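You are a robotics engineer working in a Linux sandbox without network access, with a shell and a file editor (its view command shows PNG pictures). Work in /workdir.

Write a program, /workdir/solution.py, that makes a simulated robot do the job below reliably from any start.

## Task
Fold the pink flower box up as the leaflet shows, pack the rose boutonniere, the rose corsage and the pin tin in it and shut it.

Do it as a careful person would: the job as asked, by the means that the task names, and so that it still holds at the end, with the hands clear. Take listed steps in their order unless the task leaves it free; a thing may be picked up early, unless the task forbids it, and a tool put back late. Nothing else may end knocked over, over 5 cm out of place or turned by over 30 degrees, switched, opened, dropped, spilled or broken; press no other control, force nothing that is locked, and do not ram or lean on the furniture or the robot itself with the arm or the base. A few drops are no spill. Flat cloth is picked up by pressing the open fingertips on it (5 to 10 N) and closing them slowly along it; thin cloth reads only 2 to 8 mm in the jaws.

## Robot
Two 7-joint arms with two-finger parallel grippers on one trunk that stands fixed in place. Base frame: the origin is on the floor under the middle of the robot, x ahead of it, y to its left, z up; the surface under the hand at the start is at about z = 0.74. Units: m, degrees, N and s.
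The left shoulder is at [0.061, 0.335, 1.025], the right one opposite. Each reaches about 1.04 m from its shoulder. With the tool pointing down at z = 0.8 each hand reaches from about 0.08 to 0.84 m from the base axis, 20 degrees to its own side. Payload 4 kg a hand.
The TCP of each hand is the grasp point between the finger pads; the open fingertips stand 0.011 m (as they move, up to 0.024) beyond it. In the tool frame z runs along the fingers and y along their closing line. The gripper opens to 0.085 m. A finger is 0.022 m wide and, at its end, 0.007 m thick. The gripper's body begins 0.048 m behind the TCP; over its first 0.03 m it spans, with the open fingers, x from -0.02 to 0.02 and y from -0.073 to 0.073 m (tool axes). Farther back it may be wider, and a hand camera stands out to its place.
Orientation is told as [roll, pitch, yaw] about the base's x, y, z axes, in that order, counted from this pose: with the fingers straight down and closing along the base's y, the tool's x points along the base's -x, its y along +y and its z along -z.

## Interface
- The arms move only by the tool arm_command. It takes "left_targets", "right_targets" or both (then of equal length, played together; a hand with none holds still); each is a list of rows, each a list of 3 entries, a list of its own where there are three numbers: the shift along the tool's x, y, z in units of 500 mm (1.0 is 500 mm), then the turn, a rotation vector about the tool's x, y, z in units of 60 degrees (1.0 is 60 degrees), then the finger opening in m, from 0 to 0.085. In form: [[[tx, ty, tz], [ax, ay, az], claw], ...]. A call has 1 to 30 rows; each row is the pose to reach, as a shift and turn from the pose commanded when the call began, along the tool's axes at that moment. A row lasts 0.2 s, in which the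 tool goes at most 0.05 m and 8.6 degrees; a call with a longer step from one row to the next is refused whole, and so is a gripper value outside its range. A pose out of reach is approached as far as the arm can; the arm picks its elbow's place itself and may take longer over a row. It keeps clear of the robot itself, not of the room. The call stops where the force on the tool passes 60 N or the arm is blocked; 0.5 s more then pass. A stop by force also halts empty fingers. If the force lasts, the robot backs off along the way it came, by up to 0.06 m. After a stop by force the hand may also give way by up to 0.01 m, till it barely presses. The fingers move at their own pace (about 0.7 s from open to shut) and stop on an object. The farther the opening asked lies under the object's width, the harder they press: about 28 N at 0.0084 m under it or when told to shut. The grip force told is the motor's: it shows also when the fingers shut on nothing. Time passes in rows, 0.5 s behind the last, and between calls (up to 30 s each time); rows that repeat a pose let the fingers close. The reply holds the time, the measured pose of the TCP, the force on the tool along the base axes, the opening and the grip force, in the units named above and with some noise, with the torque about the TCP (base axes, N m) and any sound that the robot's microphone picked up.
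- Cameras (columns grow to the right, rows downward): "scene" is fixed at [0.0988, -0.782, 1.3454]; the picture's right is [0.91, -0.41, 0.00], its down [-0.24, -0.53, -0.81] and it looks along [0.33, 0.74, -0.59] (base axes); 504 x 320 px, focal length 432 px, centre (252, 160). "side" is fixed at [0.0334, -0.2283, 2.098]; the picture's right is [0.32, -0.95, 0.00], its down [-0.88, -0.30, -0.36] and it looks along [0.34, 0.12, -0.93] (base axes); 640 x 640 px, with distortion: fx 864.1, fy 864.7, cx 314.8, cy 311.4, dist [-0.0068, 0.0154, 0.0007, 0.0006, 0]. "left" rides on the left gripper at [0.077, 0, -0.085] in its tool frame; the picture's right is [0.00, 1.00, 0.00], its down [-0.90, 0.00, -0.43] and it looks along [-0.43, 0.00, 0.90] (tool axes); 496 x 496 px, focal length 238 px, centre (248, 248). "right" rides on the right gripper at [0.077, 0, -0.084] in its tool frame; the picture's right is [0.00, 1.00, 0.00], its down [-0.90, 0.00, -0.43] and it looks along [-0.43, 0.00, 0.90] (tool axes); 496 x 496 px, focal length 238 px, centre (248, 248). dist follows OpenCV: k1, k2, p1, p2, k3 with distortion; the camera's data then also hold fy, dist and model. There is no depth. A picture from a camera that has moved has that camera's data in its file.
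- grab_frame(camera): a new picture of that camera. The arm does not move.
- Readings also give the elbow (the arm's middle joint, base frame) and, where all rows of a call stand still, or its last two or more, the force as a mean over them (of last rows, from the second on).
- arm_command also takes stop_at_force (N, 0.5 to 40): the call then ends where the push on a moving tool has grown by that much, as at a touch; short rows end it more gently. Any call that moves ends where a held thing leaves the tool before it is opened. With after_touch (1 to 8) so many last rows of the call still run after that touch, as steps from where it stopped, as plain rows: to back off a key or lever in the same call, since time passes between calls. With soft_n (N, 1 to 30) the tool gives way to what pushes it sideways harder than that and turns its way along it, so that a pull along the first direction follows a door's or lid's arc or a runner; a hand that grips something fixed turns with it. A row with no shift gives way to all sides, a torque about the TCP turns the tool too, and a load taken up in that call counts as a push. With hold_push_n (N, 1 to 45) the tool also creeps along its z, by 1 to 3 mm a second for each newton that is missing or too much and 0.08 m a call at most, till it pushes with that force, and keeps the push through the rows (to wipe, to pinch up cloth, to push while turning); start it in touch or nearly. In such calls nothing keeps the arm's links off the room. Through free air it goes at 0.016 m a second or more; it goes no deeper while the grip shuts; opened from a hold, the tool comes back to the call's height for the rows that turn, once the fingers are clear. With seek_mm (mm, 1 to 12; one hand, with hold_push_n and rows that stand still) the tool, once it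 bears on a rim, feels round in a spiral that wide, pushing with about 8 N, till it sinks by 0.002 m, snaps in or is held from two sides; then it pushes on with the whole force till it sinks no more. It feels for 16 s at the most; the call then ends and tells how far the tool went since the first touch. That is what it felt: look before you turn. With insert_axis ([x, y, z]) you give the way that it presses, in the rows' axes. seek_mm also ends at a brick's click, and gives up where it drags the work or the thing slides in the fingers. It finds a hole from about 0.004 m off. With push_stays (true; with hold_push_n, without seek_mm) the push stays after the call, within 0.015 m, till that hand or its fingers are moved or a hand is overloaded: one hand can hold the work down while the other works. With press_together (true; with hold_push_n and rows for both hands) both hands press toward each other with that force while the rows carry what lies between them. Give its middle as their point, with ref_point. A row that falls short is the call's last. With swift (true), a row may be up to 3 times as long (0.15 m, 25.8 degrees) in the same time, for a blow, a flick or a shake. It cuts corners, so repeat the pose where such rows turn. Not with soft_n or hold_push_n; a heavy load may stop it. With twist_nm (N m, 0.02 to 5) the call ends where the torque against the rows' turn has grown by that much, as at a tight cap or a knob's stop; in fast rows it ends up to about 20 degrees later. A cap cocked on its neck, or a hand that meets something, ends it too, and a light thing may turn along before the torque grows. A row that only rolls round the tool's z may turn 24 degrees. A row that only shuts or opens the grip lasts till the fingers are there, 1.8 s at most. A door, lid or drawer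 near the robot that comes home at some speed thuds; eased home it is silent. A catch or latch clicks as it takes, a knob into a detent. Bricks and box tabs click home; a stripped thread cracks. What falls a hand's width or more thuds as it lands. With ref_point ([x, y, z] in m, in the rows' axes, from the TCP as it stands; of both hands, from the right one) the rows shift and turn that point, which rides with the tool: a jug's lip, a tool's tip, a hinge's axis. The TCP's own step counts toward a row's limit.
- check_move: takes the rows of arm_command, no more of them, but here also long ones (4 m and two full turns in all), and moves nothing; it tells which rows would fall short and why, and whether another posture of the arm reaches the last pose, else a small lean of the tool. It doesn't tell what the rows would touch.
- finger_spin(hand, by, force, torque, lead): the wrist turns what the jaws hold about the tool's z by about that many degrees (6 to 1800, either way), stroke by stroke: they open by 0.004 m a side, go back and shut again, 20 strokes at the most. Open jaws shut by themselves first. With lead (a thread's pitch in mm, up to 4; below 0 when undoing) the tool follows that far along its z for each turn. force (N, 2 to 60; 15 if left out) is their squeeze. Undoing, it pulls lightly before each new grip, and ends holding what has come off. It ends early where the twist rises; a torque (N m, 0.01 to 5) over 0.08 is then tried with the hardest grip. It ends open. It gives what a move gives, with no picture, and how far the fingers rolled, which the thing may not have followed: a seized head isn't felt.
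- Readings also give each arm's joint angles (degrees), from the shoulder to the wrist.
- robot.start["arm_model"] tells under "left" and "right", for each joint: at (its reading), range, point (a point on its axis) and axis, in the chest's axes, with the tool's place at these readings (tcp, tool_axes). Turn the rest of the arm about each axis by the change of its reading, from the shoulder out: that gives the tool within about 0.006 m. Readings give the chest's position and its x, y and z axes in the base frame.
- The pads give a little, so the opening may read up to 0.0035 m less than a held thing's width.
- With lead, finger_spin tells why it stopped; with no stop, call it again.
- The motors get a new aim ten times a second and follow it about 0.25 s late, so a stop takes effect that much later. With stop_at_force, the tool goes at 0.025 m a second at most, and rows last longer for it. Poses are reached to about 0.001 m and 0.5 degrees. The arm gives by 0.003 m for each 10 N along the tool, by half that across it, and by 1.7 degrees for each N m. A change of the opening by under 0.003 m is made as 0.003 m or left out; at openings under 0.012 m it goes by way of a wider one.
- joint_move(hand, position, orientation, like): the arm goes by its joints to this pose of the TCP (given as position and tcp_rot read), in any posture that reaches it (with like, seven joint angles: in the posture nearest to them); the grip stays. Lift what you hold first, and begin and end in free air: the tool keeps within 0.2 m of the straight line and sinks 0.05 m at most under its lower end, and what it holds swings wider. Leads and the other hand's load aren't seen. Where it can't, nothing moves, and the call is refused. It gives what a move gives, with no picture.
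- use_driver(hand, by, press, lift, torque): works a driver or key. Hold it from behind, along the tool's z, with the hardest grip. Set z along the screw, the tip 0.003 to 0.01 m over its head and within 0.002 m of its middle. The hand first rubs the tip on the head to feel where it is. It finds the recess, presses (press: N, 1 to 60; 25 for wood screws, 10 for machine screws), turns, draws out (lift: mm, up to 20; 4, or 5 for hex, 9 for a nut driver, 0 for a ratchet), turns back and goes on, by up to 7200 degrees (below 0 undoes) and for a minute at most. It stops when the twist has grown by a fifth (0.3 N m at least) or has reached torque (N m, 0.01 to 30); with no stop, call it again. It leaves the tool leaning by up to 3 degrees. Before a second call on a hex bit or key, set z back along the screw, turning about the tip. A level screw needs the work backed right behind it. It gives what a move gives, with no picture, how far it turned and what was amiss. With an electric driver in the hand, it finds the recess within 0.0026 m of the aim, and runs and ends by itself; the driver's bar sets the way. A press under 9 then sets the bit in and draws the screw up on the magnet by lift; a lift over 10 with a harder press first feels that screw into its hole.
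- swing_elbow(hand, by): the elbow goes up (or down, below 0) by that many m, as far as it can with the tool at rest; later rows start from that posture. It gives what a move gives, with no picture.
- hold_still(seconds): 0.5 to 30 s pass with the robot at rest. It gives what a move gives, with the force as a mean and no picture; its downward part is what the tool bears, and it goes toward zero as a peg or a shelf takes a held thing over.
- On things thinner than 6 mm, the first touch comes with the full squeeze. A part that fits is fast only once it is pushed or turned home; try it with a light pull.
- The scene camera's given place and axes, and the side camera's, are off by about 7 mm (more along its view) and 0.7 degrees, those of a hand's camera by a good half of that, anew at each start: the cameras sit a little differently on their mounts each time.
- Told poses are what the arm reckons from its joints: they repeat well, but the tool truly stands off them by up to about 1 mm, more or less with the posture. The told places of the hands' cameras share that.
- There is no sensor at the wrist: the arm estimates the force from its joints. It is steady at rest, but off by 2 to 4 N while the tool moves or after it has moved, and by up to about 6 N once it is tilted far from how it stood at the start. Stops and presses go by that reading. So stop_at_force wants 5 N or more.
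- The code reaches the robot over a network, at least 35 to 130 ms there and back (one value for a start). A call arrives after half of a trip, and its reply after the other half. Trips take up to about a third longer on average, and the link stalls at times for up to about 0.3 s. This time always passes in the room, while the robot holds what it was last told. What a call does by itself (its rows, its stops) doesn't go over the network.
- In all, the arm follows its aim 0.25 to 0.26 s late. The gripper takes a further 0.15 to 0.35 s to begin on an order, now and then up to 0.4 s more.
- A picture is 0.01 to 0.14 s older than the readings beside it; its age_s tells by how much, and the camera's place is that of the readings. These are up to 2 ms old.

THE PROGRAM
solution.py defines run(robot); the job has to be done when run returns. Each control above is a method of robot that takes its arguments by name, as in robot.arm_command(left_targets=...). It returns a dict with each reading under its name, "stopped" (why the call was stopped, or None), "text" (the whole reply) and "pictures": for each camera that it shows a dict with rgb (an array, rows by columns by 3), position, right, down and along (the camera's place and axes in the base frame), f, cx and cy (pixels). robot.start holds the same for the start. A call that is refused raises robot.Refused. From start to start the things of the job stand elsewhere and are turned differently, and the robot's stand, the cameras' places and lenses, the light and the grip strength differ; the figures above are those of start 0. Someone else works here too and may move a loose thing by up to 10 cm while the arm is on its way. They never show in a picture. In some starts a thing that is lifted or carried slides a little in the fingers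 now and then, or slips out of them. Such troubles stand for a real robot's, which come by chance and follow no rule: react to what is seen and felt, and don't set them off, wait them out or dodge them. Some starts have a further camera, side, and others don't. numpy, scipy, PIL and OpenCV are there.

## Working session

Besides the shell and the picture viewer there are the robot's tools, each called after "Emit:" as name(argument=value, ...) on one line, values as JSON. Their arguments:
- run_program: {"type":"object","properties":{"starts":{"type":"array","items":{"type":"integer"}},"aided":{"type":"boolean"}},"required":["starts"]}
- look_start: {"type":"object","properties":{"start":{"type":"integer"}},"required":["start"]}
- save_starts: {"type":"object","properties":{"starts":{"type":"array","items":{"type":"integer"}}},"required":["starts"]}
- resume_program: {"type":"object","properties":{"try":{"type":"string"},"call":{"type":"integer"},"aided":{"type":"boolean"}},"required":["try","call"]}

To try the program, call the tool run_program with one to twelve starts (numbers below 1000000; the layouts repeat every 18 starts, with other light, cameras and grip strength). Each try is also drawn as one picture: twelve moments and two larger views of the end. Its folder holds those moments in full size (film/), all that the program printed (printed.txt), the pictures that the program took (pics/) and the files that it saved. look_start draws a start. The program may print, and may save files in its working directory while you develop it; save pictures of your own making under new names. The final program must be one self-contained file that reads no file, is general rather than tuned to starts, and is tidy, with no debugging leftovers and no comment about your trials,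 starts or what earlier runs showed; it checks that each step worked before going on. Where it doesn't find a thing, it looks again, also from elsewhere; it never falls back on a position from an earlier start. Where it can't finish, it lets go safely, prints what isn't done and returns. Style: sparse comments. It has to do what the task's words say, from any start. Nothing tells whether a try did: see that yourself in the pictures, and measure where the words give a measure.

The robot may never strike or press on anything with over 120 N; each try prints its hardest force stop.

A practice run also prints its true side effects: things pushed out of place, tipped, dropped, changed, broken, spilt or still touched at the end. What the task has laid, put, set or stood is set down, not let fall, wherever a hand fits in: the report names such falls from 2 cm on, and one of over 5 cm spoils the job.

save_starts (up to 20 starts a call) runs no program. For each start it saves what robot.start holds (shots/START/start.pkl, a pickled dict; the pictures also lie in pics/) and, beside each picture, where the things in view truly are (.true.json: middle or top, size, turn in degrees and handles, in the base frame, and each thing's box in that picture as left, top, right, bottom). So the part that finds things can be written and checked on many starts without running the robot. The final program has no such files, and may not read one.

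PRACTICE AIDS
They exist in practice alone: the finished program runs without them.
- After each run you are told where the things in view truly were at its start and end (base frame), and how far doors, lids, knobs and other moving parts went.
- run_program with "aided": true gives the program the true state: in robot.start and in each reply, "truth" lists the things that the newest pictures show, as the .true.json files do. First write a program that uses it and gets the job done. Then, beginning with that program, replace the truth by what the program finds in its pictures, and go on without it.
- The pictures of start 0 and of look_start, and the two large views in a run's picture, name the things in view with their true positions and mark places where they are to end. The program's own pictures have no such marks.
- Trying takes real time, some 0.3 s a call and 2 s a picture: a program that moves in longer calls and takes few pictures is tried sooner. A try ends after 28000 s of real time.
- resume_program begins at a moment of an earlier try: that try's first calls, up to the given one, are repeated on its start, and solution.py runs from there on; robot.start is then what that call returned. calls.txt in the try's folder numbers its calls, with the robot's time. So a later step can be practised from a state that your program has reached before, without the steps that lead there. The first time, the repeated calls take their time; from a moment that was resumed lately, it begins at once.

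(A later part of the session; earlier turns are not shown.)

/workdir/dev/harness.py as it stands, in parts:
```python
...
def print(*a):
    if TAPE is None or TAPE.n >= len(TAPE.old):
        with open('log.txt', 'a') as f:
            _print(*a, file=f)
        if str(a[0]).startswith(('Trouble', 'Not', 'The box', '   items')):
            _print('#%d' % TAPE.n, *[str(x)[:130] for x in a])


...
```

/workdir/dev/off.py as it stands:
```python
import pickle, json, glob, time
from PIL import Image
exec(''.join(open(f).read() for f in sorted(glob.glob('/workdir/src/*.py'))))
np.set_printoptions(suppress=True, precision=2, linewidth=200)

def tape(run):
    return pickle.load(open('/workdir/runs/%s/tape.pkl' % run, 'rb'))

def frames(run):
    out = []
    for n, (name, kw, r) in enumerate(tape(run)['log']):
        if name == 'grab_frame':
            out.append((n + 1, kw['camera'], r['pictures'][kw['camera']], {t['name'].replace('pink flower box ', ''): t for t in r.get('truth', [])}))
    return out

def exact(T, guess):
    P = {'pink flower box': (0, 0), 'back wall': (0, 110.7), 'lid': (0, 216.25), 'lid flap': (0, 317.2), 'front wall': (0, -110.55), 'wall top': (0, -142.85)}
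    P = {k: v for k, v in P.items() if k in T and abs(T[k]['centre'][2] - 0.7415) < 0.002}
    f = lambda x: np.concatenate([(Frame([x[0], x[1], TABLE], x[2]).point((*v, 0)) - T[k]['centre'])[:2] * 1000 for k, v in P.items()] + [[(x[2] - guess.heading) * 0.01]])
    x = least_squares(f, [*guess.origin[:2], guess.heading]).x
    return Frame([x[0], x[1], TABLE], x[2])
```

```bash
cd /workdir && ls runs | tail -30; cat dev/calls.py; cat runs/034_start0/log.txt | cut -c1-220
```

```text
016_start4
017_start4
018_start4
019_start4
020_start4
021_start4
022_start4
023_start4
024_start4
025_start4
026_start4
027_start4
028_start4
029_start14
029_start16
030_start14
030_start16
031_start14
031_start16
031_start2
031_start6
032_start14
032_start2
033_start14
034_start0
034_start11
034_start16
034_start17
034_start2
034_start9
import sys
exec(open('dev/off.py').read())
d=tape(sys.argv[1]); a,b=map(int,sys.argv[2:4])
for n,(name,kw,r) in enumerate(d['log'],1):
    if a<=n<=b and isinstance(r,dict):
        f=[f for f in d['fits'] if f[0]<=n][-1]; box=Frame(f[6],f[7])
        s='#%d %s t%.1f '%(n,name[:4],r.get('t',0))
        if name!='grab_frame':
            for h in HANDS:
                if name!='arm_command' or h+'_targets' in kw or len(sys.argv)>4:
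                    R=from_rpy(r[h+'_tcp_rot']); g=r[h+'_finger_gap']
                    s+='%s(%d) %s F%s g%.1f  '%(h[0],len(kw.get(h+'_targets',[])),np.round(box.local(np.array(r[h+'_position'])+R[:,2]*tip_length(g)),1),np.round(box.M.T@r[h+'_wrist_force'],1),g*1000)
        print(s,r.get('stopped') or '')
#0 t=0 finding the blank
  #12 fit2 0.83 [ 0.464 -0.11 ] 76.4 | T  | off [-0.3 -3.7] -0.4 t0
  #22 fit8 1.00 [ 0.463 -0.114] 76.1 | T  | off [0.2 0. ] -0.1 t0 [ 2.2  0.5 -2.5  0.1  0.   0.1] [ 0.8  0.2 -4.  -0.1 -0.1 -0.1]
#22 t=47 laying the blank within reach
  plan [ 0.45 -0.06] 90.0 18 edge 0.244
  #27 fit2 0.99 [ 0.463 -0.114] 76.2 | T  | off [0.1 0.5] -0.2 t0
  plan [ 0.45 -0.06] 90.0 18 edge 0.244
  #39 fit2 1.00 [ 0.45  -0.061] 89.3 | T  | off [ 0.4 -0.3] -0.3 t0
#39 t=73 folding a side up
  #45 fit2 1.00 [ 0.45  -0.061] 89.3 | T  | off [ 0.5 -0.1] -0.3 t0
  #51 fit1 0.99 [ 0.449 -0.061] 89.4 | T  | off [ 0.6 -0.2] -0.4 t0
  #68 out 90/3087 | T lbe=-12 lfe=-12 ls=86 | off [ 0.6 -0.2] 0.6 t0
#68 t=125 folding a side up
  #88 out 2/3031 | T lbe=-12 lfe=-12 ls=86 rbe=-7 rfe=-7 rs=84 | off [ 0.6 -0.2] -0.4 t0
#88 t=166 folding an ear in
  #98 out 0/407 | T lbe=-12 lfe=-12 ls=86 rbe=-7 rfe=82 rs=80 | off [ 0.6 -0.2] -0.4 t0
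#98 t=189 folding an ear in
  #106 out 0/402 | T lbe=-12 lfe=83 ls=80 rbe=-7 rfe=82 rs=80 | off [ 0.6 -0.2] -0.4 t0
#106 t=208 folding an ear in
  #114 fit2 0.88 [ 0.45 -0.06] 89.5 s-=82 s+=85 | T lbe=-12 lfe=83 ls=80 rbe=-7 rfe=82 rs=80 | off [-0.6 -0.5] -0.5 t0
  #119 fit1 0.89 [ 0.449 -0.06 ] 89.4 s-=67 s+=76 | T lbe=-12 lfe=83 ls=80 rbe=-7 rfe=82 rs=80 | off [ 0.1 -0. ] -0.4 t0
  #127 out 0/93 | T lbe=-12 lfe=83 ls=80 rbe=83 rfe=82 rs=80 | off [ 0.1 -0. ] -0.4 t0
#127 t=246 folding an ear in
  #135 out 0/181 | T lbe=83 lfe=83 ls=81 rbe=83 rfe=82 rs=80 | off [ 0.1 -0. ] -0.4 t0
#135 t=267 raising the front wall
  #144 fit2 0.99 [ 0.448 -0.06 ] 89.3 s-=83 s+=83 | T lbe=83 lfe=83 ls=81 rbe=83 rfe=82 rs=80 | off [0.2 0.2] -0.3 t0
  #150 fit1 0.99 [ 0.448 -0.06 ] 89.3 s-=83 s+=83 | T lbe=83 lfe=83 ls=81 rbe=83 rfe=82 rs=80 | off [0.4 0.5] -0.3 t0
  #175 out 0/13830 | T fw=42 iw=7 lbe=83 lfe=83 ls=83 rbe=83 rfe=82 rs=83 wt=45 | off [ 0.4 -0.5] -0.3 t0
#175 t=334 locking the front wall
  #188 stopped in row 4 (right hand): the held thing left the tool; the commanded pose is now the measured one
Trouble in locking the front wall: stopped in row 4 (right hand): the held thing left the tool; the commanded pose is now the measured one
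  #198 fit2 0.98 [ 0.448 -0.062] 89.5 s-=89 s+=87 front=49 inner=16 | T fw=51 iw=24 lfe=85 rfe=83 wt=51 | off [-0.2 -0.1] -0.5 t0
  #203 fit2 0.98 [ 0.448 -0.062] 89.3 s-=89 s+=87 front=51 inner=29 | T fw=51 iw=24 lbe=83 lfe=85 ls=87 rbe=83 rfe=83 rs=85 wt=51 | off [0.3 0.3] -0.3 t0
  #209 fit1 0.99 [ 0.448 -0.063] 89.3 s-=89 s+=87 front=51 inner=29 | T fw=51 iw=24 lbe=83 lfe=85 ls=87 rbe=83 rfe=83 rs=85 wt=51 | off [ 0.3 -0.3] -0.3 t0
  #220 stopped in row 4 (right hand): the held thing left the tool; the commanded pose is now the measured one
Trouble in locking the front wall: stopped in row 4 (right hand): the held thing left the tool; the commanded pose is now the measured one
  #230 fit2 0.99 [ 0.449 -0.06 ] 89.5 s-=89 s+=87 front=49 inner=21 | T fw=51 iw=24 lfe=85 rfe=83 wt=51 | off [-0.6 -0.8] -0.5 t0
  #235 fit2 0.95 [ 0.448 -0.061] 89.3 s-=89 s+=87 front=51 inner=30 | T fw=51 iw=24 lbe=82 lfe=85 ls=87 rbe=83 rfe=83 rs=85 wt=51 | off [-0.  0.] -0.3 t0
  #240 fit1 1.00 [ 0.448 -0.062] 89.3 s-=90 s+=87 front=51 inner=28 | T fw=51 iw=24 lbe=82 lfe=85 ls=87 rbe=83 rfe=83 rs=85 wt=51 | off [ 0.8 -0. ] -0.3 t0
  #251 stopped in row 4 (right hand): the held thing left the tool; the commanded pose is now the measured one
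Trouble in locking the front wall: stopped in row 4 (right hand): the held thing left the tool; the commanded pose is now the measured one
  #261 fit2 0.99 [ 0.449 -0.06 ] 89.4 s-=89 s+=87 front=49 inner=19 | T fw=51 iw=24 lfe=85 rfe=83 wt=51 | off [ 0.  -0.1] -0.4 t0
  #266 fit2 0.94 [ 0.448 -0.06 ] 89.3 s-=89 s+=87 front=51 inner=28 | T fw=51 iw=24 lbe=82 lfe=85 ls=87 rbe=83 rfe=83 rs=85 wt=51 | off [0.6 0.4] -0.3 t0
  #272 fit1 0.97 [ 0.449 -0.061] 89.3 s-=90 s+=87 front=51 inner=28 | T fw=51 iw=24 lbe=82 lfe=85 ls=87 rbe=83 rfe=83 rs=85 wt=51 | off [0.5 0.2] -0.3 t0
  #283 stopped in row 4 (right hand): the held thing left the tool; the commanded pose is now the measured one
Trouble in locking the front wall: stopped in row 4 (right hand): the held thing left the tool; the commanded pose is now the measured one
Not done: locking the front wall, creasing the back wall, folding a lid wing, folding the lid flap, standing the box on its floor, packing the rose boutonniere, packing the rose corsage, packing the pin tin, shutting the
```

```bash
cd /workdir && cat runs/034_start2/log.txt | cut -c1-220 | head -50; nproc
```

```text
#0 t=0 finding the blank
  #12 fit2 0.84 [0.524 0.007] -51.9 | T  | off [ 1.7 -0.6] -0.1 t0
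  #22 fit8 0.99 [0.524 0.009] -52.0 | T  | off [0.3 1.2] 0.0 t0 [-2.6  2.2 11.7  0.3  0.   0. ] [-2.4  1.7  6.3  0.5  0.1  0.1]
#22 t=48 laying the blank within reach
  plan [0.45 0.08] -89.99999999999999 40 edge 0.340
  #27 fit2 0.96 [0.524 0.008] -52.3 | T  | off [1.  1.2] 0.3 t0
  plan [0.45 0.08] -90.0 39 edge 0.340
  #40 fit2 1.00 [0.457 0.081] -87.8 | T  | off [0.  1.9] -0.2 t0
#40 t=79 folding a side up
  #46 fit2 1.00 [0.458 0.081] -87.5 | T  | off [-1.3  1.6] -0.5 t0
  #52 fit1 1.00 [0.456 0.081] -88.0 | T  | off [0.5 1.6] -0.0 t0
  #71 out 2470/3432 | T  | off [0.5 1.6] -0.0 t0
Trouble in folding a side up: the card hasn't stayed as it was folded
  #79 fit2 0.95 [0.451 0.075] -87.9 | T  | off [0.6 1.1] -0.1 t0
  #84 fit2 1.00 [0.453 0.076] -87.4 | T  | off [-1.3  2.1] -0.6 t0
  #91 fit1 1.00 [0.451 0.076] -87.8 | T  | off [0.7 1.9] -0.2 t0
  #110 out 2496/3390 | T  | off [-0.3  1.9] -0.2 t0
Trouble in folding a side up: the card hasn't stayed as it was folded
  #118 fit2 0.97 [0.445 0.07 ] -87.6 | T  | off [-0.1  0.9] -0.4 t0
  #123 fit2 0.99 [0.447 0.071] -87.0 | T  | off [-1.9  2. ] -1.0 t0
  #129 fit1 1.00 [0.445 0.071] -87.6 | T  | off [0.2 1.9] -0.4 t0
  #148 out 2462/3412 | T  | off [0.2 1.9] -0.4 t0
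Trouble in folding a side up: the card hasn't stayed as it was folded
  #156 fit2 0.98 [0.442 0.065] -87.5 | T  | off [0.4 0.3] -0.5 t0
  #161 fit2 0.97 [0.443 0.067] -86.9 | T  | off [-1.4  1.5] -1.1 t0
  #167 fit1 0.99 [0.441 0.067] -87.5 | T  | off [0.9 1.6] -0.5 t0
  #186 out 2429/3385 | T  | off [-0.1  1.6] 0.5 t0
Trouble in folding a side up: the card hasn't stayed as it was folded
Not done: folding a side up, folding an ear in, raising the front wall, locking the front wall, creasing the back wall, folding a lid wing, folding the lid flap, standing the box on its floor, packing the rose boutonnier
2
```

```bash
cd /workdir && python3 dev/calls.py 034_start0 175 190 all; echo; python3 dev/calls.py 034_start2 50 71; echo; cat dev/off.py; grep -n "#1[0-9][0-9]" runs/034_start17/log.txt | cut -c1-200 | tail -22
```

```text
#175 grab t0.0  
#176 arm_ t337.9 l(0) [ 0.7 34.2  5.7] F[-1.1  2.9 26.3] g0.0  r(17) [   0.3 -175.1  125.2] F[ 0.5 -0.3 -1.4] g0.0   
#177 arm_ t340.7 l(0) [ 0.6 34.3  5.7] F[-1.1  2.3 25.7] g0.0  r(11) [   0.3 -143.9   96.7] F[ 0.1 -1.1 -1.2] g85.3   
#178 arm_ t343.0 l(0) [ 0.6 34.3  5.7] F[-1.1  2.3 25.6] g0.0  r(9) [   0.2 -107.2   74.7] F[ 0.7 -1.5 -0.5] g85.3   
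#179 arm_ t344.8 l(0) [ 0.6 34.3  5.7] F[-1.   2.4 25.7] g0.0  r(6) [  0.1 -84.6  80.7] F[ 0.2 -2.8 -0.1] g85.3   
#180 arm_ t346.6 l(0) [ 0.6 34.3  5.7] F[-1.1  2.3 25.8] g0.0  r(6) [  0.7 -63.7  83.8] F[ 2.3 -4.9 -0.4] g85.3   
#181 arm_ t348.3 l(0) [ 0.6 34.3  5.7] F[-1.1  2.3 25.6] g0.0  r(6) [ -0.1 -73.6  66.8] F[ 1.1 -2.1  1.2] g44.7   
#182 arm_ t350.3 l(0) [ 0.6 34.3  5.7] F[-1.   2.1 25.6] g0.0  r(7) [  0.3 -69.2  63.3] F[-0.2 -1.7 -0.9] g44.7   
#183 arm_ t351.6 l(0) [ 0.6 34.2  5.7] F[-1.   2.3 25.7] g0.0  r(4) [  0.2 -71.5  60.6] F[ 0.  -2.4  0.7] g37.7   
#184 arm_ t353.8 l(0) [ 0.6 34.2  5.7] F[-1.   2.3 25.6] g0.0  r(8) [  0.6 -67.5  57. ] F[-0.1 -2.5  5.2] g37.1   
#185 arm_ t355.1 l(0) [ 0.6 34.2  5.7] F[-0.9  2.1 25.5] g0.0  r(4) [  0.2 -67.9  56.2] F[-0.2 -0.2  3.3] g33.9   
#186 arm_ t357.3 l(0) [ 0.6 34.2  5.7] F[-0.9  1.9 25.5] g0.0  r(8) [  0.2 -67.1  46.2] F[-1.  -0.2  4. ] g33.6   
#187 arm_ t358.7 l(0) [ 0.6 34.2  5.7] F[-0.9  2.  25.6] g0.0  r(4) [  0.3 -70.5  45.6] F[-0.4 -0.7  3.1] g29.6   
#188 arm_ t360.3 l(0) [ 0.4 34.1  6.7] F[-0.6 -0.2  1.7] g0.0  r(5) [  0.5 -71.3  34.4] F[ 2.1 -1.6  0.4] g26.1   stopped in row 4 (right hand): the held thing left the tool; the commanded pose is now the measured one
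#189 arm_ t362.5 l(0) [ 0.5 34.   6.7] F[-0.3 -0.8  2.1] g0.0  r(6) [  0.5 -71.   37.7] F[ 1.9 -0.8  1.9] g46.7   
#190 arm_ t363.7 l(3) [-0.7 58.5 71.5] F[ 0.5 -1.2 -0.2] g0.0  r(0) [  0.5 -71.1  37.4] F[ 2.2 -1.   2.2] g46.7   

#50 arm_ t94.1 r(5) [-0.1  5.   5.9] F[ 1.7  3.3 28.5] g0.0   
#51 arm_ t95.5 r(4) [-0.1  4.8  5.9] F[ 4.5  0.5 31.5] g0.0   
#52 grab t0.0  
#53 arm_ t98.7 l(13) [-157.3    0.2   39.8] F[-1.4 -0.3  0.7] g0.0   
#54 arm_ t101.1 l(4) [-157.2    0.5    4.1] F[-0.7 -1.   0.8] g0.0   
#55 arm_ t102.5 l(4) [-157.3    0.1   -0.4] F[-1.1 -1.5  0.2] g0.0   
#56 arm_ t103.6 l(3) [-157.7    0.2   -1.5] F[-1.6 -1.7 -0.8] g0.0   
#57 arm_ t104.8 l(3) [-156.6    0.4   -2.5] F[-2.5 -1.   0. ] g0.0   
#58 arm_ t106.0 l(3) [-157.     0.6   -3.4] F[-2.8 -0.5  0.1] g0.0   
#59 arm_ t107.1 l(3) [-157.4    0.3   -4.2] F[-2.7 -0.4 -0.6] g0.0   
#60 arm_ t108.3 l(3) [-157.5    0.3    0.9] F[-1.6  0.   0.2] g0.0   
#61 arm_ t109.6 l(4) [-150.3    0.4    0.7] F[-0.9  0.4  0.5] g0.0   
#62 arm_ t111.0 l(4) [-143.2    0.4    2.5] F[-3.2  0.6  3.8] g0.0   
#63 arm_ t112.3 l(4) [-162.4  -44.9    5.1] F[-0.1 -0.1  0.5] g0.0   
#64 arm_ t115.5 l(13) [-103.8  -45.3   41.7] F[ 0.4 -1.5 -0.5] g0.0   
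#65 arm_ t118.5 l(12) [-59.8 -45.1  20.5] F[ 0.3 -2.2 -0.5] g0.0   
#66 hold t126.0 l(0) [-59.8 -45.1  20.8] F[ 0.7 -2.1 -0.3] g0.0  r(0) [1.5 4.8 5.9] F[ 4.1  0.6 31.6] g0.0   
#67 arm_ t128.4 l(9) [-126.1  -45.4   41.7] F[ 0.8 -0.4 -0.1] g0.0   
#68 arm_ t130.1 l(2) [-125.1  -44.5   90.1] F[-0.3 -1.2 -0.3] g0.0   
#69 arm_ t131.4 l(4) [-125.6  -44.6  200.4] F[ 0.5 -2.2 -0.7] g0.0   
#70 arm_ t133.3 l(6) [   0.8 -130.2  199.8] F[ 0.6 -1.   0.1] g0.0   
#71 grab t0.0  

import pickle, json, glob, time
from PIL import Image
exec(''.join(open(f).read() for f in sorted(glob.glob('/workdir/src/*.py'))))
np.set_printoptions(suppress=True, precision=2, linewidth=200)

def tape(run):
    return pickle.load(open('/workdir/runs/%s/tape.pkl' % run, 'rb'))

def frames(run):
    out = []
    for n, (name, kw, r) in enumerate(tape(run)['log']):
        if name == 'grab_frame':
            out.append((n + 1, kw['camera'], r['pictures'][kw['camera']], {t['name'].replace('pink flower box ', ''): t for t in r.get('truth', [])}))
    return out

def exact(T, guess):
    P = {'pink flower box': (0, 0), 'back wall': (0, 110.7), 'lid': (0, 216.25), 'lid flap': (0, 317.2), 'front wall': (0, -110.55), 'wall top': (0, -142.85)}
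    P = {k: v for k, v in P.items() if k in T and abs(T[k]['centre'][2] - 0.7415) < 0.002}
    f = lambda x: np.concatenate([(Frame([x[0], x[1], TABLE], x[2]).point((*v, 0)) - T[k]['centre'])[:2] * 1000 for k, v in P.items()] + [[(x[2] - guess.heading) * 0.01]])
    x = least_squares(f, [*guess.origin[:2], guess.heading]).x
    return Frame([x[0], x[1], TABLE], x[2])
16:  #104 out 0/437 | T lfe=82 ls=80 rbe=-12 rfe=-12 rs=86 | off [-0.4  3.6] -0.5 t0
17:#104 t=202 folding an ear in
18:  #112 out 0/406 | T lfe=82 ls=80 rbe=-12 rfe=82 rs=82 | off [-0.4  3.6] -0.5 t0
19:#112 t=222 folding an ear in
20:  #120 fit2 0.84 [0.504 0.056] -88.3 s-=86 s+=86 | T lfe=82 ls=80 rbe=-12 rfe=82 rs=82 | off [-1.5  1.1] -0.7 t0
21:  #125 fit1 0.97 [0.505 0.056] -88.5 s-=86 s+=82 | T lfe=82 ls=80 rbe=-12 rfe=82 rs=82 | off [-2.5  1. ] -0.5 t0
22:  #133 out 0/41 | T lbe=84 lfe=82 ls=78 rbe=-12 rfe=82 rs=82 | off [-2.5  1. ] -0.5 t0
23:#133 t=262 folding an ear in
24:  #141 out 0/9 | T lbe=84 lfe=82 ls=78 rbe=82 rfe=82 rs=82 | off [-2.5  1. ] -0.5 t0
25:#141 t=283 raising the front wall
26:  #150 fit2 0.83 [0.504 0.057] -88.0 s-=81 s+=79 | T lbe=84 lfe=82 ls=78 rbe=82 rfe=82 rs=82 | off [-1.3  1.7] -1.0 t0
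27:  #156 fit1 0.99 [0.503 0.057] -88.4 s-=85 s+=81 | T lbe=84 lfe=82 ls=78 rbe=82 rfe=82 rs=82 | off [0.4 1.2] -0.6 t0
28:  #181 out 0/14043 | T fw=40 iw=5 lbe=84 lfe=82 ls=81 rbe=82 rfe=82 rs=83 wt=46 | off [0.4 1.2] -0.6 t0
29:#181 t=353 locking the front wall
30:  #190 stopped in row 3 (left hand): the held thing left the tool; the commanded pose is now the measured one
```

```bash
cd /workdir && cat dev/main_full.py | sed -n 1,129p | cut -c1-200; ls runs/034_start0 runs/034_start0/film
```

```text
def main(robot):
    J = Job(robot); A = J.arms
    J.set_box(true_frame(truth(J, ('side', 'scene'))))
    F, B = J.front, J.back
    A.swing(B, J.finger(B, (0, 120, 200), 20))
    A.swing(F, J.finger(F, (-150, -60, 200), 0))
    J.hold(B, 0, 5, np.array([6, 0, 30]))
    J.raise_panel(F, -1, HALF_X, WALL, 0, -45, 154)
    J.rise(F)
    A.move({F: [J.finger(F, (-100, -110, 110), 20), J.finger(F, (157, -110, 110), 10)]})
    J.bear(B, np.array([-6, 0, 30]))
    J.raise_panel(F, 1, HALF_X, WALL, 0, -45, 154)
    J.rise(F)
    J.bear(B, np.array([0, 0, 20]))
    truth(J, [B])
    for s in (1, -1):
        J.fold_ear(F, s, 145)
        truth(J, [B])
    J.rise(B); A.move({B: [J.finger(B, (0, 140, 110), 20)]})
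    J.hold(F, 0, -5, np.array([0, 0, 15]))
    for s in (1, -1):
        J.fold_ear(B, s, 145)
        truth(J, [F])
    J.rise(F); A.move({F: [J.finger(F, (0, -200, 150), 20)]})
    J.hold(B, 0, 35, np.array([0, 4, 25]))
    truth(J, [B, F, 'side'])

    J.raise_front()
    for p in [(-165, 60, 60, 85), (-128, 38, 60, 85), (-105, 44, 60, 85), (-84, 47, 60, 85), (-84, 47, 60, 44), (-84, 47, 45, 44), (-84, 47, 45, 38), (-84, 46, 25, 38),
              (-84, 46, 25, 33), (-84, 42, 8, 33), (-84, 42, 8, 27), (-84, 32, 0, 27), (-84, 20, 0, 28), (-84, 22, 0, 28), (-84, 21, 0, 20), (-84, 24, 0, 14), (-84, 26, 0, 10), (-84, 26, 0, 2), (-84, 
        A.move({F: [J.astride(*p)]}, step=0.008, turn=4, rest=3)
        say(J, str(p), [F]); truth(J)
    truth(J, [F, B])
    J.rise(F, 90); A.grip(F, 0)
    A.move({F: [J.finger(F, (0, -78, 90), 0), J.finger(F, (0, -78, 66), 0)]}, rest=2)
    J.tare(F); J.nudge(F, (0, 0, -6)); J.bear(F, np.array([0, 0, 12]))
    say(J, 'top'); truth(J)
    J.rise(F, 90); truth(J)
    J.rise(B, 110)
    J.hold(B, 0, 255, np.array([0, 4, 28]))
    J.set_box(J.box.moved((-0.5, -3, 0)))

    def corner(y, z, lean):
        return J.finger(F, np.array([0, y, z]) - 11 * np.array([0, cos(lean), sin(lean)]), lean)
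    A.move({F: [corner(-95, 90, 35), corner(-90, 50, 35)]}, rest=2)
    J.tare(F)
    J.push_edge(F, np.array([0, 1.0, 0]), 4)
    say(J, 'front'); truth(J)
    y0 = J.tip(F, True)[1] + 11 * cos(35)
    v = np.array([y0 - HALF_Y, 50 - 1.5])
    def arc(a, out=0):
        return corner(HALF_Y + (v[0] - out) * cos(a) + v[1] * sin(a), 1.5 - (v[0] - out) * sin(a) + v[1] * cos(a), max(0, 35 - a / 2))
    for a in range(0, 90, 15):
        A.move({F: [arc(b) for b in range(a + 5, a + 16, 5)]})
        say(J, 'tip %d' % (a + 15)); truth(J)
    A.robot.hold_still(seconds=5)
    A.move({F: [arc(b) for b in range(85, 44, -5)] + [arc(42, 25)]})
    truth(J, ['side', 'scene'])
    A.move({F: [J.finger(F, (-60, -10, 230), 10), J.finger(F, (-150, 150, 200), 0)]})
    for s in (-1, 1):
        J.bear(B, np.array([-6 * s, 0, 30]))
        J.fold_panel(F, (s, 0, 0), 82.1, 51, 250, 210, 147)
        J.rise(F, 130)
        if s < 0:
            A.move({F: [J.finger(F, (-100, 140, 190), 20), J.finger(F, (145, 140, 190), 10)]})
    J.rise(B, 110)
    A.move({B: [J.box.pose((0, 354, 120), [0, 0, -1], [1, 0, 0])]})
    A.move({F: [J.finger(F, (100, 150, 170), 20), J.finger(F, (0, 200, 130), 20)]})
    J.hold(F, 0, 215, np.array([0, -6, 30]))
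    J.fold_panel(B, (0, 1, 0), 292.7, 49, 0, 0, 116)
    truth(J, ['side', 'scene'])

    def flap(turn, gap, r=24):
        y, z = 292.7 - HALF_Y + r * cos(64), r * sin(64)
        a = 64 + turn
        return J.box.pose((0, HALF_Y + y * cos(turn) - z * sin(turn), 1.5 + y * sin(turn) + z * cos(turn)), [0, -cos(a), -sin(a)], [1, 0, 0], gap)
    A.move({B: [flap(0, 0, 90)]})
    A.grip(B, 0.03)
    A.move({B: [flap(0, 0.03)]}, step=0.015)
    A.grip(B, 0)
    say(J, 'flap'); truth(J)
    J.rise(F, 150)
    A.move({F: [J.finger(F, (0, 100, 230), 20), J.finger(F, (0, -150, 230), 20)]})
    for t in range(0, 50, 10):
        A.move({B: [flap(b, 0) for b in (t + 3, t + 6, t + 10)]})
        say(J, 'lower %d' % (t + 10), [B]); truth(J)
    A.grip(B, 0.03)
    A.move({B: [flap(50, 0.03, 110)]})
    T = truth(J, ['side', 'scene'])
    c = T['pink flower box']['centre']
    J.set_box(Frame([c[0], c[1], 0.74], 88.7))

    def lead(hand, y, z, lean):
        e = J.end(hand)
        return J.finger(hand, np.array([0, y, z]) - 11 * np.array([0, -e * cos(lean), sin(lean)]), lean)

    def on_lid(wall, alpha, r, lean, clear=0.0):
        y, z = HALF_Y + 58.2 * cos(wall), 1.5 + 58.2 * sin(wall)
        return lead(B, y + r * cos(alpha) + (1.5 + clear) * sin(alpha), z + r * sin(alpha) - (1.5 + clear) * cos(alpha), lean)
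    A.move({B: [lead(B, 270, 260, 0), lead(B, 300, 200, 30), lead(B, 290, 125, 58), on_lid(39, 39, 120, 58, 14)]})
    A.move({F: [lead(F, -100, 130, 40), lead(F, -95, 48, 40), lead(F, -84, 48, 40)]}, step=0.02, rest=2)
    J.tare(F)
    say(J, 'block'); truth(J)
    J.tare(B)
    A.move({B: [on_lid(*p) for p in [(55, 58, 110, 55), (68, 76, 60, 50), (80, 92, 38, 50), (88, 112, 36, 45), (89, 130, 36, 35), (89, 140, 36, 25), (89, 150, 36, 18), (89, 160, 36, 12), (89, 164, 36,
    say(J, 'lid'); truth(J)
    A.move({F: [lead(F, -112, 60, 35), lead(F, -112, 108, 20)]}, step=0.012)
    say(J, 'round'); truth(J)
    for p in [(-87, 101, 20), (-77, 92, 20), (-66, 87, 20), (-66, 76, 20), (-66, 65, 20)]:
        A.move({F: [lead(F, *p)]}, step=0.006, turn=4, rest=1)
        say(J, str(p)); truth(J)
    A.move({F: [lead(F, -90, 70, 20), lead(F, -90, 125, 20), lead(F, -50, 125, 20)]}, step=0.012)
    say(J, 'over'); truth(J)
    J.tare(F)
    for z in (100, 85, 72, 62):
        A.move({F: [lead(F, -54, z + 7, 20)]}, step=0.006, rest=1)
        say(J, 'z %d' % z); truth(J)
    J.bear(F, np.array([0, 0, 15]))
    A.robot.hold_still(seconds=10)
    say(J, 'shut'); truth(J)
    J.rise(F, 130); truth(J)
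    J.rise(B, 130); truth(J)
    A.robot.hold_still(seconds=20)
    truth(J, [F, B, 'scene'])


run = taped(main, RESUME)
runs/034_start0:
calls.txt
film
film.png
log.txt
pics
printed.txt
solution.py
tape.pkl

runs/034_start0/film:
00_0s.png
01_34s.png
02_62s.png
03_85s.png
04_108s.png
05_142s.png
06_172s.png
07_222s.png
08_283s.png
09_352s.png
10_439s.png
11_543s.png
```

```bash
cd /workdir && cat runs/034_start17/printed.txt | cut -c1-400 | tail -30; tail -62 runs/034_start17/log.txt | cut -c1-190
```

```text
#191 Trouble in locking the front wall: stopped in row 3 (left hand): the held thing left the tool; the commanded pose is now the measu
#224 Trouble in locking the front wall: stopped in row 3 (left hand): the held thing left the tool; the commanded pose is now the measu
#302 Trouble in folding a lid wing: a place is out of reach
#426 Trouble in packing the rose boutonniere: stopped in row 5 (right hand): the held thing left the tool; the commanded pose is now th
#449 Trouble in packing the rose boutonniere: the rose boutonniere isn't to be seen
#469 Trouble in packing the rose boutonniere: the rose boutonniere isn't to be seen
#489 Trouble in packing the rose boutonniere: the rose boutonniere isn't to be seen
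#489    items bout [ 35. -36.  31.] t116 cors [ 226. -406.   15.] t0 in [289. 448.  10.] t0
#489 Not done: packing the rose boutonniere, packing the rose corsage, packing the pin tin, shutting the lid
#74 t=137 folding a side up
  #94 out 0/3026 | T ls=83 rbe=-12 rfe=-12 rs=86 | off [-0.3  1.6] -0.5 t0
#94 t=180 folding an ear in
  #104 out 0/437 | T lfe=82 ls=80 rbe=-12 rfe=-12 rs=86 | off [-0.4  3.6] -0.5 t0
#104 t=202 folding an ear in
  #112 out 0/406 | T lfe=82 ls=80 rbe=-12 rfe=82 rs=82 | off [-0.4  3.6] -0.5 t0
#112 t=222 folding an ear in
  #120 fit2 0.84 [0.504 0.056] -88.3 s-=86 s+=86 | T lfe=82 ls=80 rbe=-12 rfe=82 rs=82 | off [-1.5  1.1] -0.7 t0
  #125 fit1 0.97 [0.505 0.056] -88.5 s-=86 s+=82 | T lfe=82 ls=80 rbe=-12 rfe=82 rs=82 | off [-2.5  1. ] -0.5 t0
  #133 out 0/41 | T lbe=84 lfe=82 ls=78 rbe=-12 rfe=82 rs=82 | off [-2.5  1. ] -0.5 t0
#133 t=262 folding an ear in
  #141 out 0/9 | T lbe=84 lfe=82 ls=78 rbe=82 rfe=82 rs=82 | off [-2.5  1. ] -0.5 t0
#141 t=283 raising the front wall
  #150 fit2 0.83 [0.504 0.057] -88.0 s-=81 s+=79 | T lbe=84 lfe=82 ls=78 rbe=82 rfe=82 rs=82 | off [-1.3  1.7] -1.0 t0
  #156 fit1 0.99 [0.503 0.057] -88.4 s-=85 s+=81 | T lbe=84 lfe=82 ls=78 rbe=82 rfe=82 rs=82 | off [0.4 1.2] -0.6 t0
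  #181 out 0/14043 | T fw=40 iw=5 lbe=84 lfe=82 ls=81 rbe=82 rfe=82 rs=83 wt=46 | off [0.4 1.2] -0.6 t0
#181 t=353 locking the front wall
  #190 stopped in row 3 (left hand): the held thing left the tool; the commanded pose is now the measured one
Trouble in locking the front wall: stopped in row 3 (left hand): the held thing left the tool; the commanded pose is now the measured one
  #200 fit2 0.99 [0.503 0.057] -88.4 s-=85 s+=85 front=48 inner=4 | T fw=49 iw=5 lfe=82 rfe=82 wt=46 | off [-0.4  1.2] -0.6 t0
  #205 fit2 0.93 [0.506 0.057] -88.4 s-=89 s+=85 front=49 inner=13 | T fw=49 iw=5 lbe=84 lfe=82 ls=82 rbe=82 rfe=82 rs=82 wt=46 | off [-2.7  1.2] -0.6 t0
  #212 fit1 0.99 [0.504 0.057] -88.4 s-=89 s+=85 front=48 inner=5 | T fw=49 iw=5 lbe=84 lfe=82 ls=82 rbe=81 rfe=82 rs=82 wt=46 | off [-0.6 -0.2] -0.6 t0
  #223 stopped in row 3 (left hand): the held thing left the tool; the commanded pose is now the measured one
Trouble in locking the front wall: stopped in row 3 (left hand): the held thing left the tool; the commanded pose is now the measured one
  #233 fit2 0.99 [0.504 0.058] -88.4 s-=87 s+=86 front=50 inner=11 | T fw=51 iw=16 lfe=82 rfe=83 wt=46 | off [-0.2  1.3] -0.6 t0
  #238 fit2 0.92 [0.506 0.058] -88.4 s-=90 s+=86 front=51 inner=26 | T fw=51 iw=16 lbe=84 lfe=82 ls=84 rbe=81 rfe=83 rs=84 wt=46 | off [-2.5  1.2] -0.6 t0
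  #244 fit1 0.99 [0.504 0.058] -88.5 s-=90 s+=87 front=51 inner=17 | T fw=51 iw=16 lbe=84 lfe=82 ls=84 rbe=81 rfe=83 rs=84 wt=46 | off [-0.4  0. ] -0.5 t0
  #268 heard: click, click
  #273 out 0/2594 | T fw=90 iw=98 lbe=84 lfe=90 ls=89 rbe=81 rfe=90 rs=89 wt=81 | off [-0.3 -2. ] 0.5 t0
#273 t=530 creasing the back wall
  #282 fit2 0.90 [0.504 0.06 ] -88.1 | T fw=90 iw=98 lfe=90 rbe=81 rfe=90 wt=81 | off [-2.3  1.9] 0.1 t0
  #288 fit1 0.86 [0.501 0.059] -88.0 | T fw=90 iw=98 lbe=84 lfe=90 rbe=81 wt=81 | off [0.9 1.2] -0.0 t0
  #299 out 0/8637 | T bw=38 fw=90 iw=98 lbe=85 lfe=90 rfe=90 wt=81 | off [ 1.3 18.2] -0.0 t39
#299 t=577 folding a lid wing
  #302 left hand out of reach, approached as far as the arm can: row 14 (row 14: the arm would meet the other arm; short by 0.016 m and 1.0 degrees)
Trouble in folding a lid wing: a place is out of reach
  #310 fit2 0.94 [0.503 0.059] -88.5 back=37 | T fw=90 iw=98 lfe=90 rfe=90 wt=81 | off [-1.6 18.3] 0.5 t37
  #315 fit2 1.00 [0.503 0.06 ] -88.0 back=38 | T bw=38 fw=90 iw=98 lbe=84 lfe=90 rfe=90 wt=81 | off [-1.7 18.7] 0.0 t37
  #320 fit1 0.99 [0.503 0.06 ] -88.6 back=37 | T bw=38 fw=90 iw=98 lbe=84 lfe=90 rfe=90 wt=81 | off [-1.  18.9] 0.6 t37
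  #340 out 3/110 | T bw=37 fw=90 iw=98 lbe=84 lfe=90 rfe=90 wt=81 | off [-1.  18.9] 0.6 t37
#340 t=659 folding a lid wing
  #348 fit2 0.62 [0.502 0.059] -88.6 back=35 w-=90 | T bw=37 iw=98 lbe=84 ls=89 rbe=84 rs=89 wt=81 | off [-0.3 17.7] 0.6 t37
  #355 fit1 0.81 [0.503 0.059] -88.2 back=33 w-=89 | T bw=37 iw=98 lbe=84 ls=89 rbe=84 rs=89 wt=81 | off [-1.6 18.4] 0.2 t37
  #374 out 0/1223 | T bw=37 iw=98 lbe=84 llw=86 ls=89 rbe=84 rs=89 wt=81 | off [-1.6 18.4] 0.2 t37
#374 t=720 folding the lid flap
  #394 out 0/4505 | T bw=37 iw=98 lbe=84 llw=86 ls=89 lf=64 rbe=84 rs=89 wt=81 | off [-1.6 18.4] 0.2 t37
#394 t=763 standing the box on its floor
  #400 fit2 0.87 [0.502 0.058] -88.7 back=36 w-=90 w+=87 flap=70 | T fw=90 iw=98 lfe=90 llw=86 ls=89 lf=64 rfe=90 rs=89 wt=81 | off [-1.5 15.7] 0.7 t36
  #411 fit2 0.74 [0.5   0.058] -88.6 back=36 w-=90 w+=84 flap=70 | T fw=90 iw=98 lfe=90 llw=86 ls=89 lf=63 rfe=90 rs=89 wt=81 | off [1.7 0.7] -0.4 t0
#411 t=797 packing the rose boutonniere
  #415 spot right [ 0.711 -0.295] 1 | T ([0.724, -0.297, 0.753], -3.0, 3)
  #419 spot right [ 0.711 -0.294] -2 | T ([0.724, -0.297, 0.753], -3.0, 3)
  #426 stopped in row 5 (right hand): the held thing left the tool; the commanded pose is now the measured one
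Trouble in packing the rose boutonniere: stopped in row 5 (right hand): the held thing left the tool; the commanded pose is now the measured one
  #432 fit2 0.92 [0.501 0.059] -88.7 back=39 w-=100 w+=90 flap=70 | T fw=90 iw=98 lfe=90 llw=86 lf=63 rfe=90 wt=81 | off [0.7 2.1] -0.3 t0
Trouble in packing the rose boutonniere: the rose boutonniere isn't to be seen
  #453 fit2 0.92 [0.502 0.059] -88.9 back=39 w-=100 w+=91 flap=70 | T fw=90 iw=98 lfe=90 llw=86 lf=63 rfe=90 wt=81 | off [-0.2  2.1] -0.1 t0
Trouble in packing the rose boutonniere: the rose boutonniere isn't to be seen
  #473 fit2 0.90 [0.501 0.059] -88.7 back=39 w-=100 w+=91 flap=70 | T fw=90 iw=98 lfe=90 llw=86 lf=63 rfe=90 wt=81 | off [0.5 2.1] -0.3 t0
Trouble in packing the rose boutonniere: the rose boutonniere isn't to be seen
   items bout [ 35. -36.  31.] t116 cors [ 226. -406.   15.] t0 in [289. 448.  10.] t0
Not done: packing the rose boutonniere, packing the rose corsage, packing the pin tin, shutting the lid
```

View /workdir/runs/034_start17/film.png

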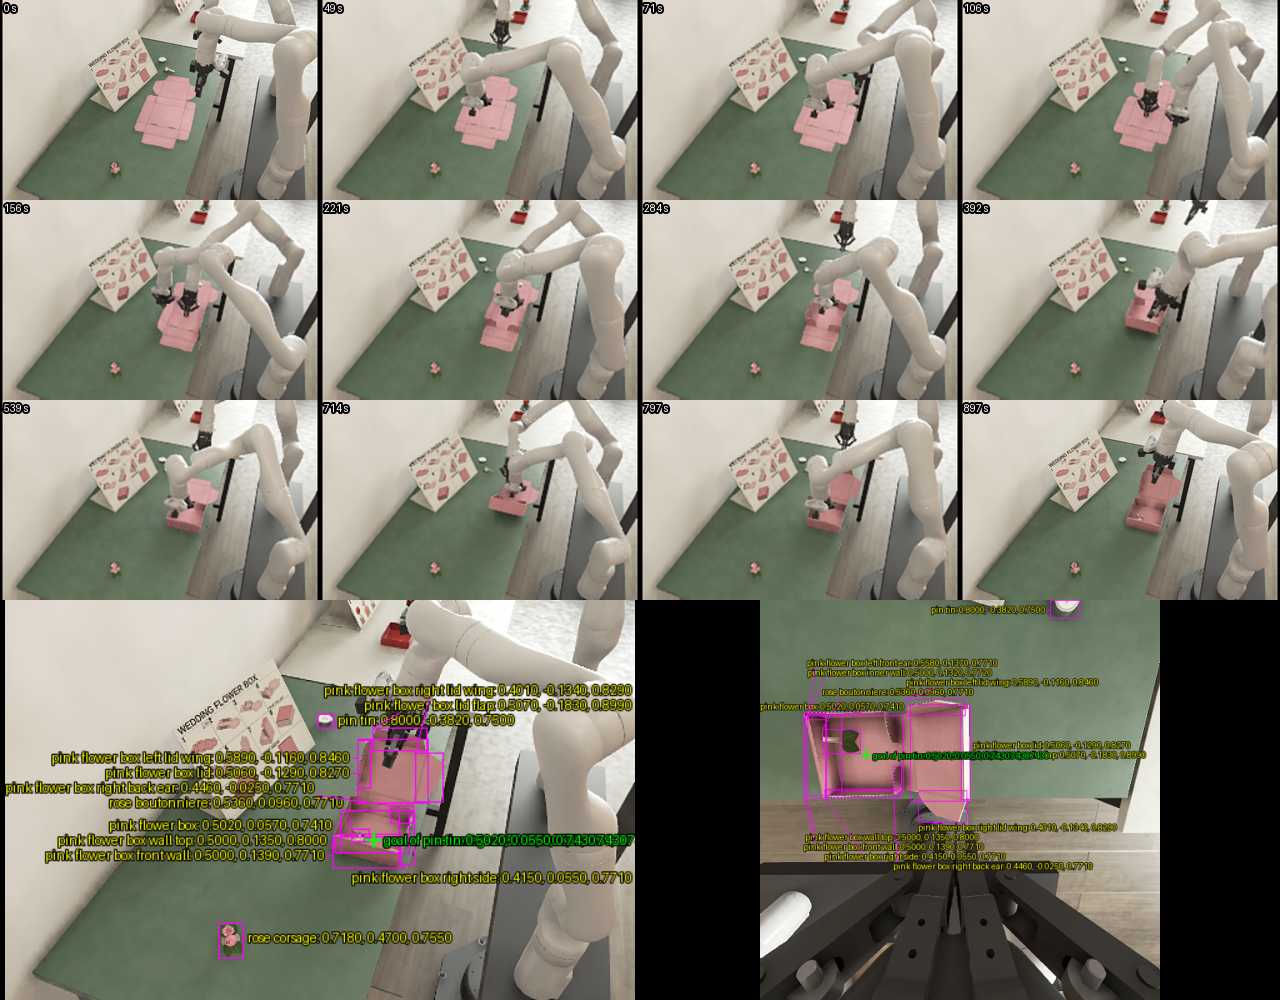

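```bash
cd /workdir && python3 dev/calls.py 034_start17 419 428; python3 dev/calls.py 034_start17 299 302 all;  python3 dev/calls.py 034_start17 320 332; python3 - <<'E'
exec(open('dev/off.py').read())
d=tape('034_start17')
for n in (423,424,425,426):
    name,kw,r=d['log'][n-1]
    print(n,name,r['text'][:600].replace('\n',' | '))
    print(len(kw.get('right_targets',[])), kw.get('right_targets',[])[-1])
E
```

```text
#419 grab t0.0  
#420 arm_ t813.4 r(3) [201.9 357.5  43.1] F[ 1.7 -0.8  1.7] g36.0   
#421 arm_ t815.8 r(3) [202.  357.1   2.1] F[ 0.6 -0.9  0.5] g36.0   
#422 arm_ t818.4 r(6) [202.2 357.2   1.2] F[ 0.2 -0.4  0.8] g10.5   
#423 arm_ t819.4 r(2) [202.1 357.1  39. ] F[ 1.2 -0.7 -0.4] g10.5   
#424 arm_ t821.2 r(6) [201.3 357.  213. ] F[ 0.3 -0.4 -0.5] g10.5   
#425 arm_ t824.8 r(15) [ 32.6  -8.5 214. ] F[ 0.2 -1.6  0.8] g10.5   
#426 arm_ t826.2 r(5) [ 33.3  -7.8 110. ] F[ 1.2 -0.2  0.7] g3.6   stopped in row 5 (right hand): the held thing left the tool; the commanded pose is now the measured one
#427 arm_ t827.4 r(3) [ 32.5  -7.6 179.6] F[-0.3 -0.5 -0.2] g3.6   
#428 arm_ t828.4 r(2) [ 33.2  -8.  236.2] F[ 1.4 -0.9  0. ] g3.6   
#299 grab t0.0  
#300 arm_ t578.1 l(0) [  -0.2 -129.1  196.9] F[-0.1 -1.4 -1.6] g0.0  r(4) [  2.8 254.6   5.7] F[ 4.8 -1.8 30.2] g0.0   
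#301 arm_ t579.3 l(0) [  -0.2 -129.   196.9] F[-0.1 -1.3 -1.5] g0.0  r(3) [  2.8 254.5   5.7] F[ 6.1 -1.  31.7] g0.0   
#302 arm_ t582.9 l(20) [-138.8  236.8  195.5] F[-0.4 -3.1 -0.8] g0.0  r(0) [  2.7 254.4   5.7] F[ 5.8 -1.1 31.7] g0.0   
#320 grab t0.0  
#321 arm_ t622.1 l(20) [-145.7  249.9   40.3] F[ 0.2 -2.5  2.4] g0.0   
#322 arm_ t624.6 l(4) [-146.   250.     4.8] F[ 0.4 -2.4  0.9] g0.0   
#323 arm_ t626.0 l(4) [-146.2  250.5    0.3] F[-0.8 -1.9 -0.3] g0.0   
#324 arm_ t627.2 l(3) [-146.2  250.3   -0.5] F[-1.5 -2.1  1.3] g0.0   
#325 arm_ t628.4 l(3) [-146.2  250.3   -1.5] F[-1.4 -2.6  1.2] g0.0   
#326 arm_ t629.6 l(3) [-146.4  250.1   -2.5] F[-0.3 -2.4  1.6] g0.0   
#327 arm_ t630.8 l(3) [-146.3  250.    -3.5] F[-2.  -1.2  0.7] g0.0   
#328 arm_ t632.0 l(3) [-145.6  250.2    1.4] F[-0.5 -4.  -0.6] g0.0   
#329 arm_ t633.4 l(4) [-139.2  250.5    1.2] F[-1.7 -2.1  0.1] g0.0   
#330 arm_ t634.8 l(4) [-132.6  250.9    2.4] F[-2.6 -2.3  3.1] g0.0   
#331 arm_ t636.2 l(4) [-126.5  250.6    2.3] F[-3.4 -1.2  4.9] g0.0   
#332 arm_ t637.6 l(4) [-150.9  210.2    6.6] F[ 1.1 -0.5 -1.2] g0.0   
423 arm_command t: 819.4 | left_position: [0.4183, 0.3614, 1.1171] | left_tcp_rot: [0.2, 19.9, -179.6] | left_wrist_force: [-1.1, 3.5, 0.8] | left_torque: [-0.29, -0.21, -0.29] | left_finger_gap: 0.0 | left_grasp_force: 16.7 | left_joint angles: [-139.7, 9.4, -136.9, 103.0, 5.7, 64.0, 1.5] | left_elbow: [0.0001, 0.3588, 1.4412] | right_position: [0.711, -0.2944, 0.8033] | right_tcp_rot: [-0.1, 0.1, 178.3] | right_wrist_force: [1.2, 0.7, -0.4] | right_torque: [0.12, 0.16, 0.09] | right_finger_gap: 0.0105 | right_grasp_force: 12.0 | right_joint angles: [6.4, 59.6, 8.6, 54.0, -8.2, 66.8, -0.4] | right_elbow: [0.4221, -0.2949, 1.2372] | right joi
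2 [[-1.8300746854235817e-18, -1.1209410567976248e-18, -0.07577140255036019], [0.0, 0.0, 0.0], 0.003]
424 arm_command t: 821.2 | left_position: [0.4184, 0.3614, 1.1171] | left_tcp_rot: [0.2, 19.9, -179.6] | left_wrist_force: [-0.3, 3.8, 0.8] | left_torque: [-0.22, -0.03, -0.26] | left_finger_gap: 0.0 | left_grasp_force: 17.5 | left_joint angles: [-139.6, 9.5, -136.9, 103.1, 5.7, 64.0, 1.5] | left_elbow: [0.0001, 0.3588, 1.4412] | right_position: [0.7103, -0.2943, 0.9773] | right_tcp_rot: [-0.1, -0.1, 178.3] | right_wrist_force: [0.3, 0.4, -0.5] | right_torque: [0.11, 0.09, 0.06] | right_finger_gap: 0.0105 | right_grasp_force: 12.0 | right_joint angles: [5.5, 53.2, 8.9, 35.1, -7.2, 92.1, -2.1] | right_elbow: [0.3959, -0.303, 1.2761] | right jo
6 [[-8.453402185244472e-18, -5.177802662665686e-18, -0.34999999999999987], [0.0, 0.0, 0.0], 0.003]
425 arm_command t: 824.8 | left_position: [0.4183, 0.3615, 1.117] | left_tcp_rot: [0.2, 19.9, -179.6] | left_wrist_force: [-0.3, 3.9, 0.8] | left_torque: [-0.22, -0.02, -0.26] | left_finger_gap: 0.0 | left_grasp_force: 17.3 | left_joint angles: [-139.6, 9.4, -136.8, 103.0, 5.7, 64.0, 1.5] | left_elbow: [0.0001, 0.3588, 1.4412] | right_position: [0.5325, 0.067, 0.9783] | right_tcp_rot: [0.3, 0.0, -88.5] | right_wrist_force: [0.2, 1.6, 0.8] | right_torque: [-0.2, 0.07, 0.1] | right_finger_gap: 0.0105 | right_grasp_force: 12.0 | right_joint angles: [36.4, 46.5, -9.4, 49.0, 7.0, 84.7, 47.9] | right_elbow: [0.3082, -0.1531, 1.3148] | right joints 
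15 [[-0.3753564534619815, -0.7111393220371752, -0.00022859744963989753], [-3.090332878662238e-17, -2.4589511074544024e-17, -1.5510023906056383], 0.003]
426 arm_command t: 826.2 | left_position: [0.4183, 0.3614, 1.1171] | left_tcp_rot: [0.2, 19.9, -179.6] | left_wrist_force: [-0.7, 3.7, 1.2] | left_torque: [-0.26, -0.05, -0.28] | left_finger_gap: 0.0 | left_grasp_force: 16.6 | left_joint angles: [-139.6, 9.4, -136.8, 103.0, 5.7, 64.0, 1.5] | left_elbow: [0.0001, 0.3588, 1.4412] | right_position: [0.5333, 0.0664, 0.8742] | right_tcp_rot: [0.1, -0.2, -88.6] | right_wrist_force: [1.2, 0.2, 0.7] | right_torque: [-0.01, 0.39, 0.04] | right_finger_gap: 0.0036 | right_grasp_force: 0.1 | right_joint angles: [36.5, 50.6, -7.7, 60.1, 6.6, 69.8, 47.6] | right_elbow: [0.324, -0.141, 1.292] | right joints
5 [[-2.3462552970485167e-17, 3.556452319695254e-18, 0.20999999999999996], [-2.574802630682503e-18, -1.7903015445911346e-18, 3.643834292385489e-16], 0.003]
```

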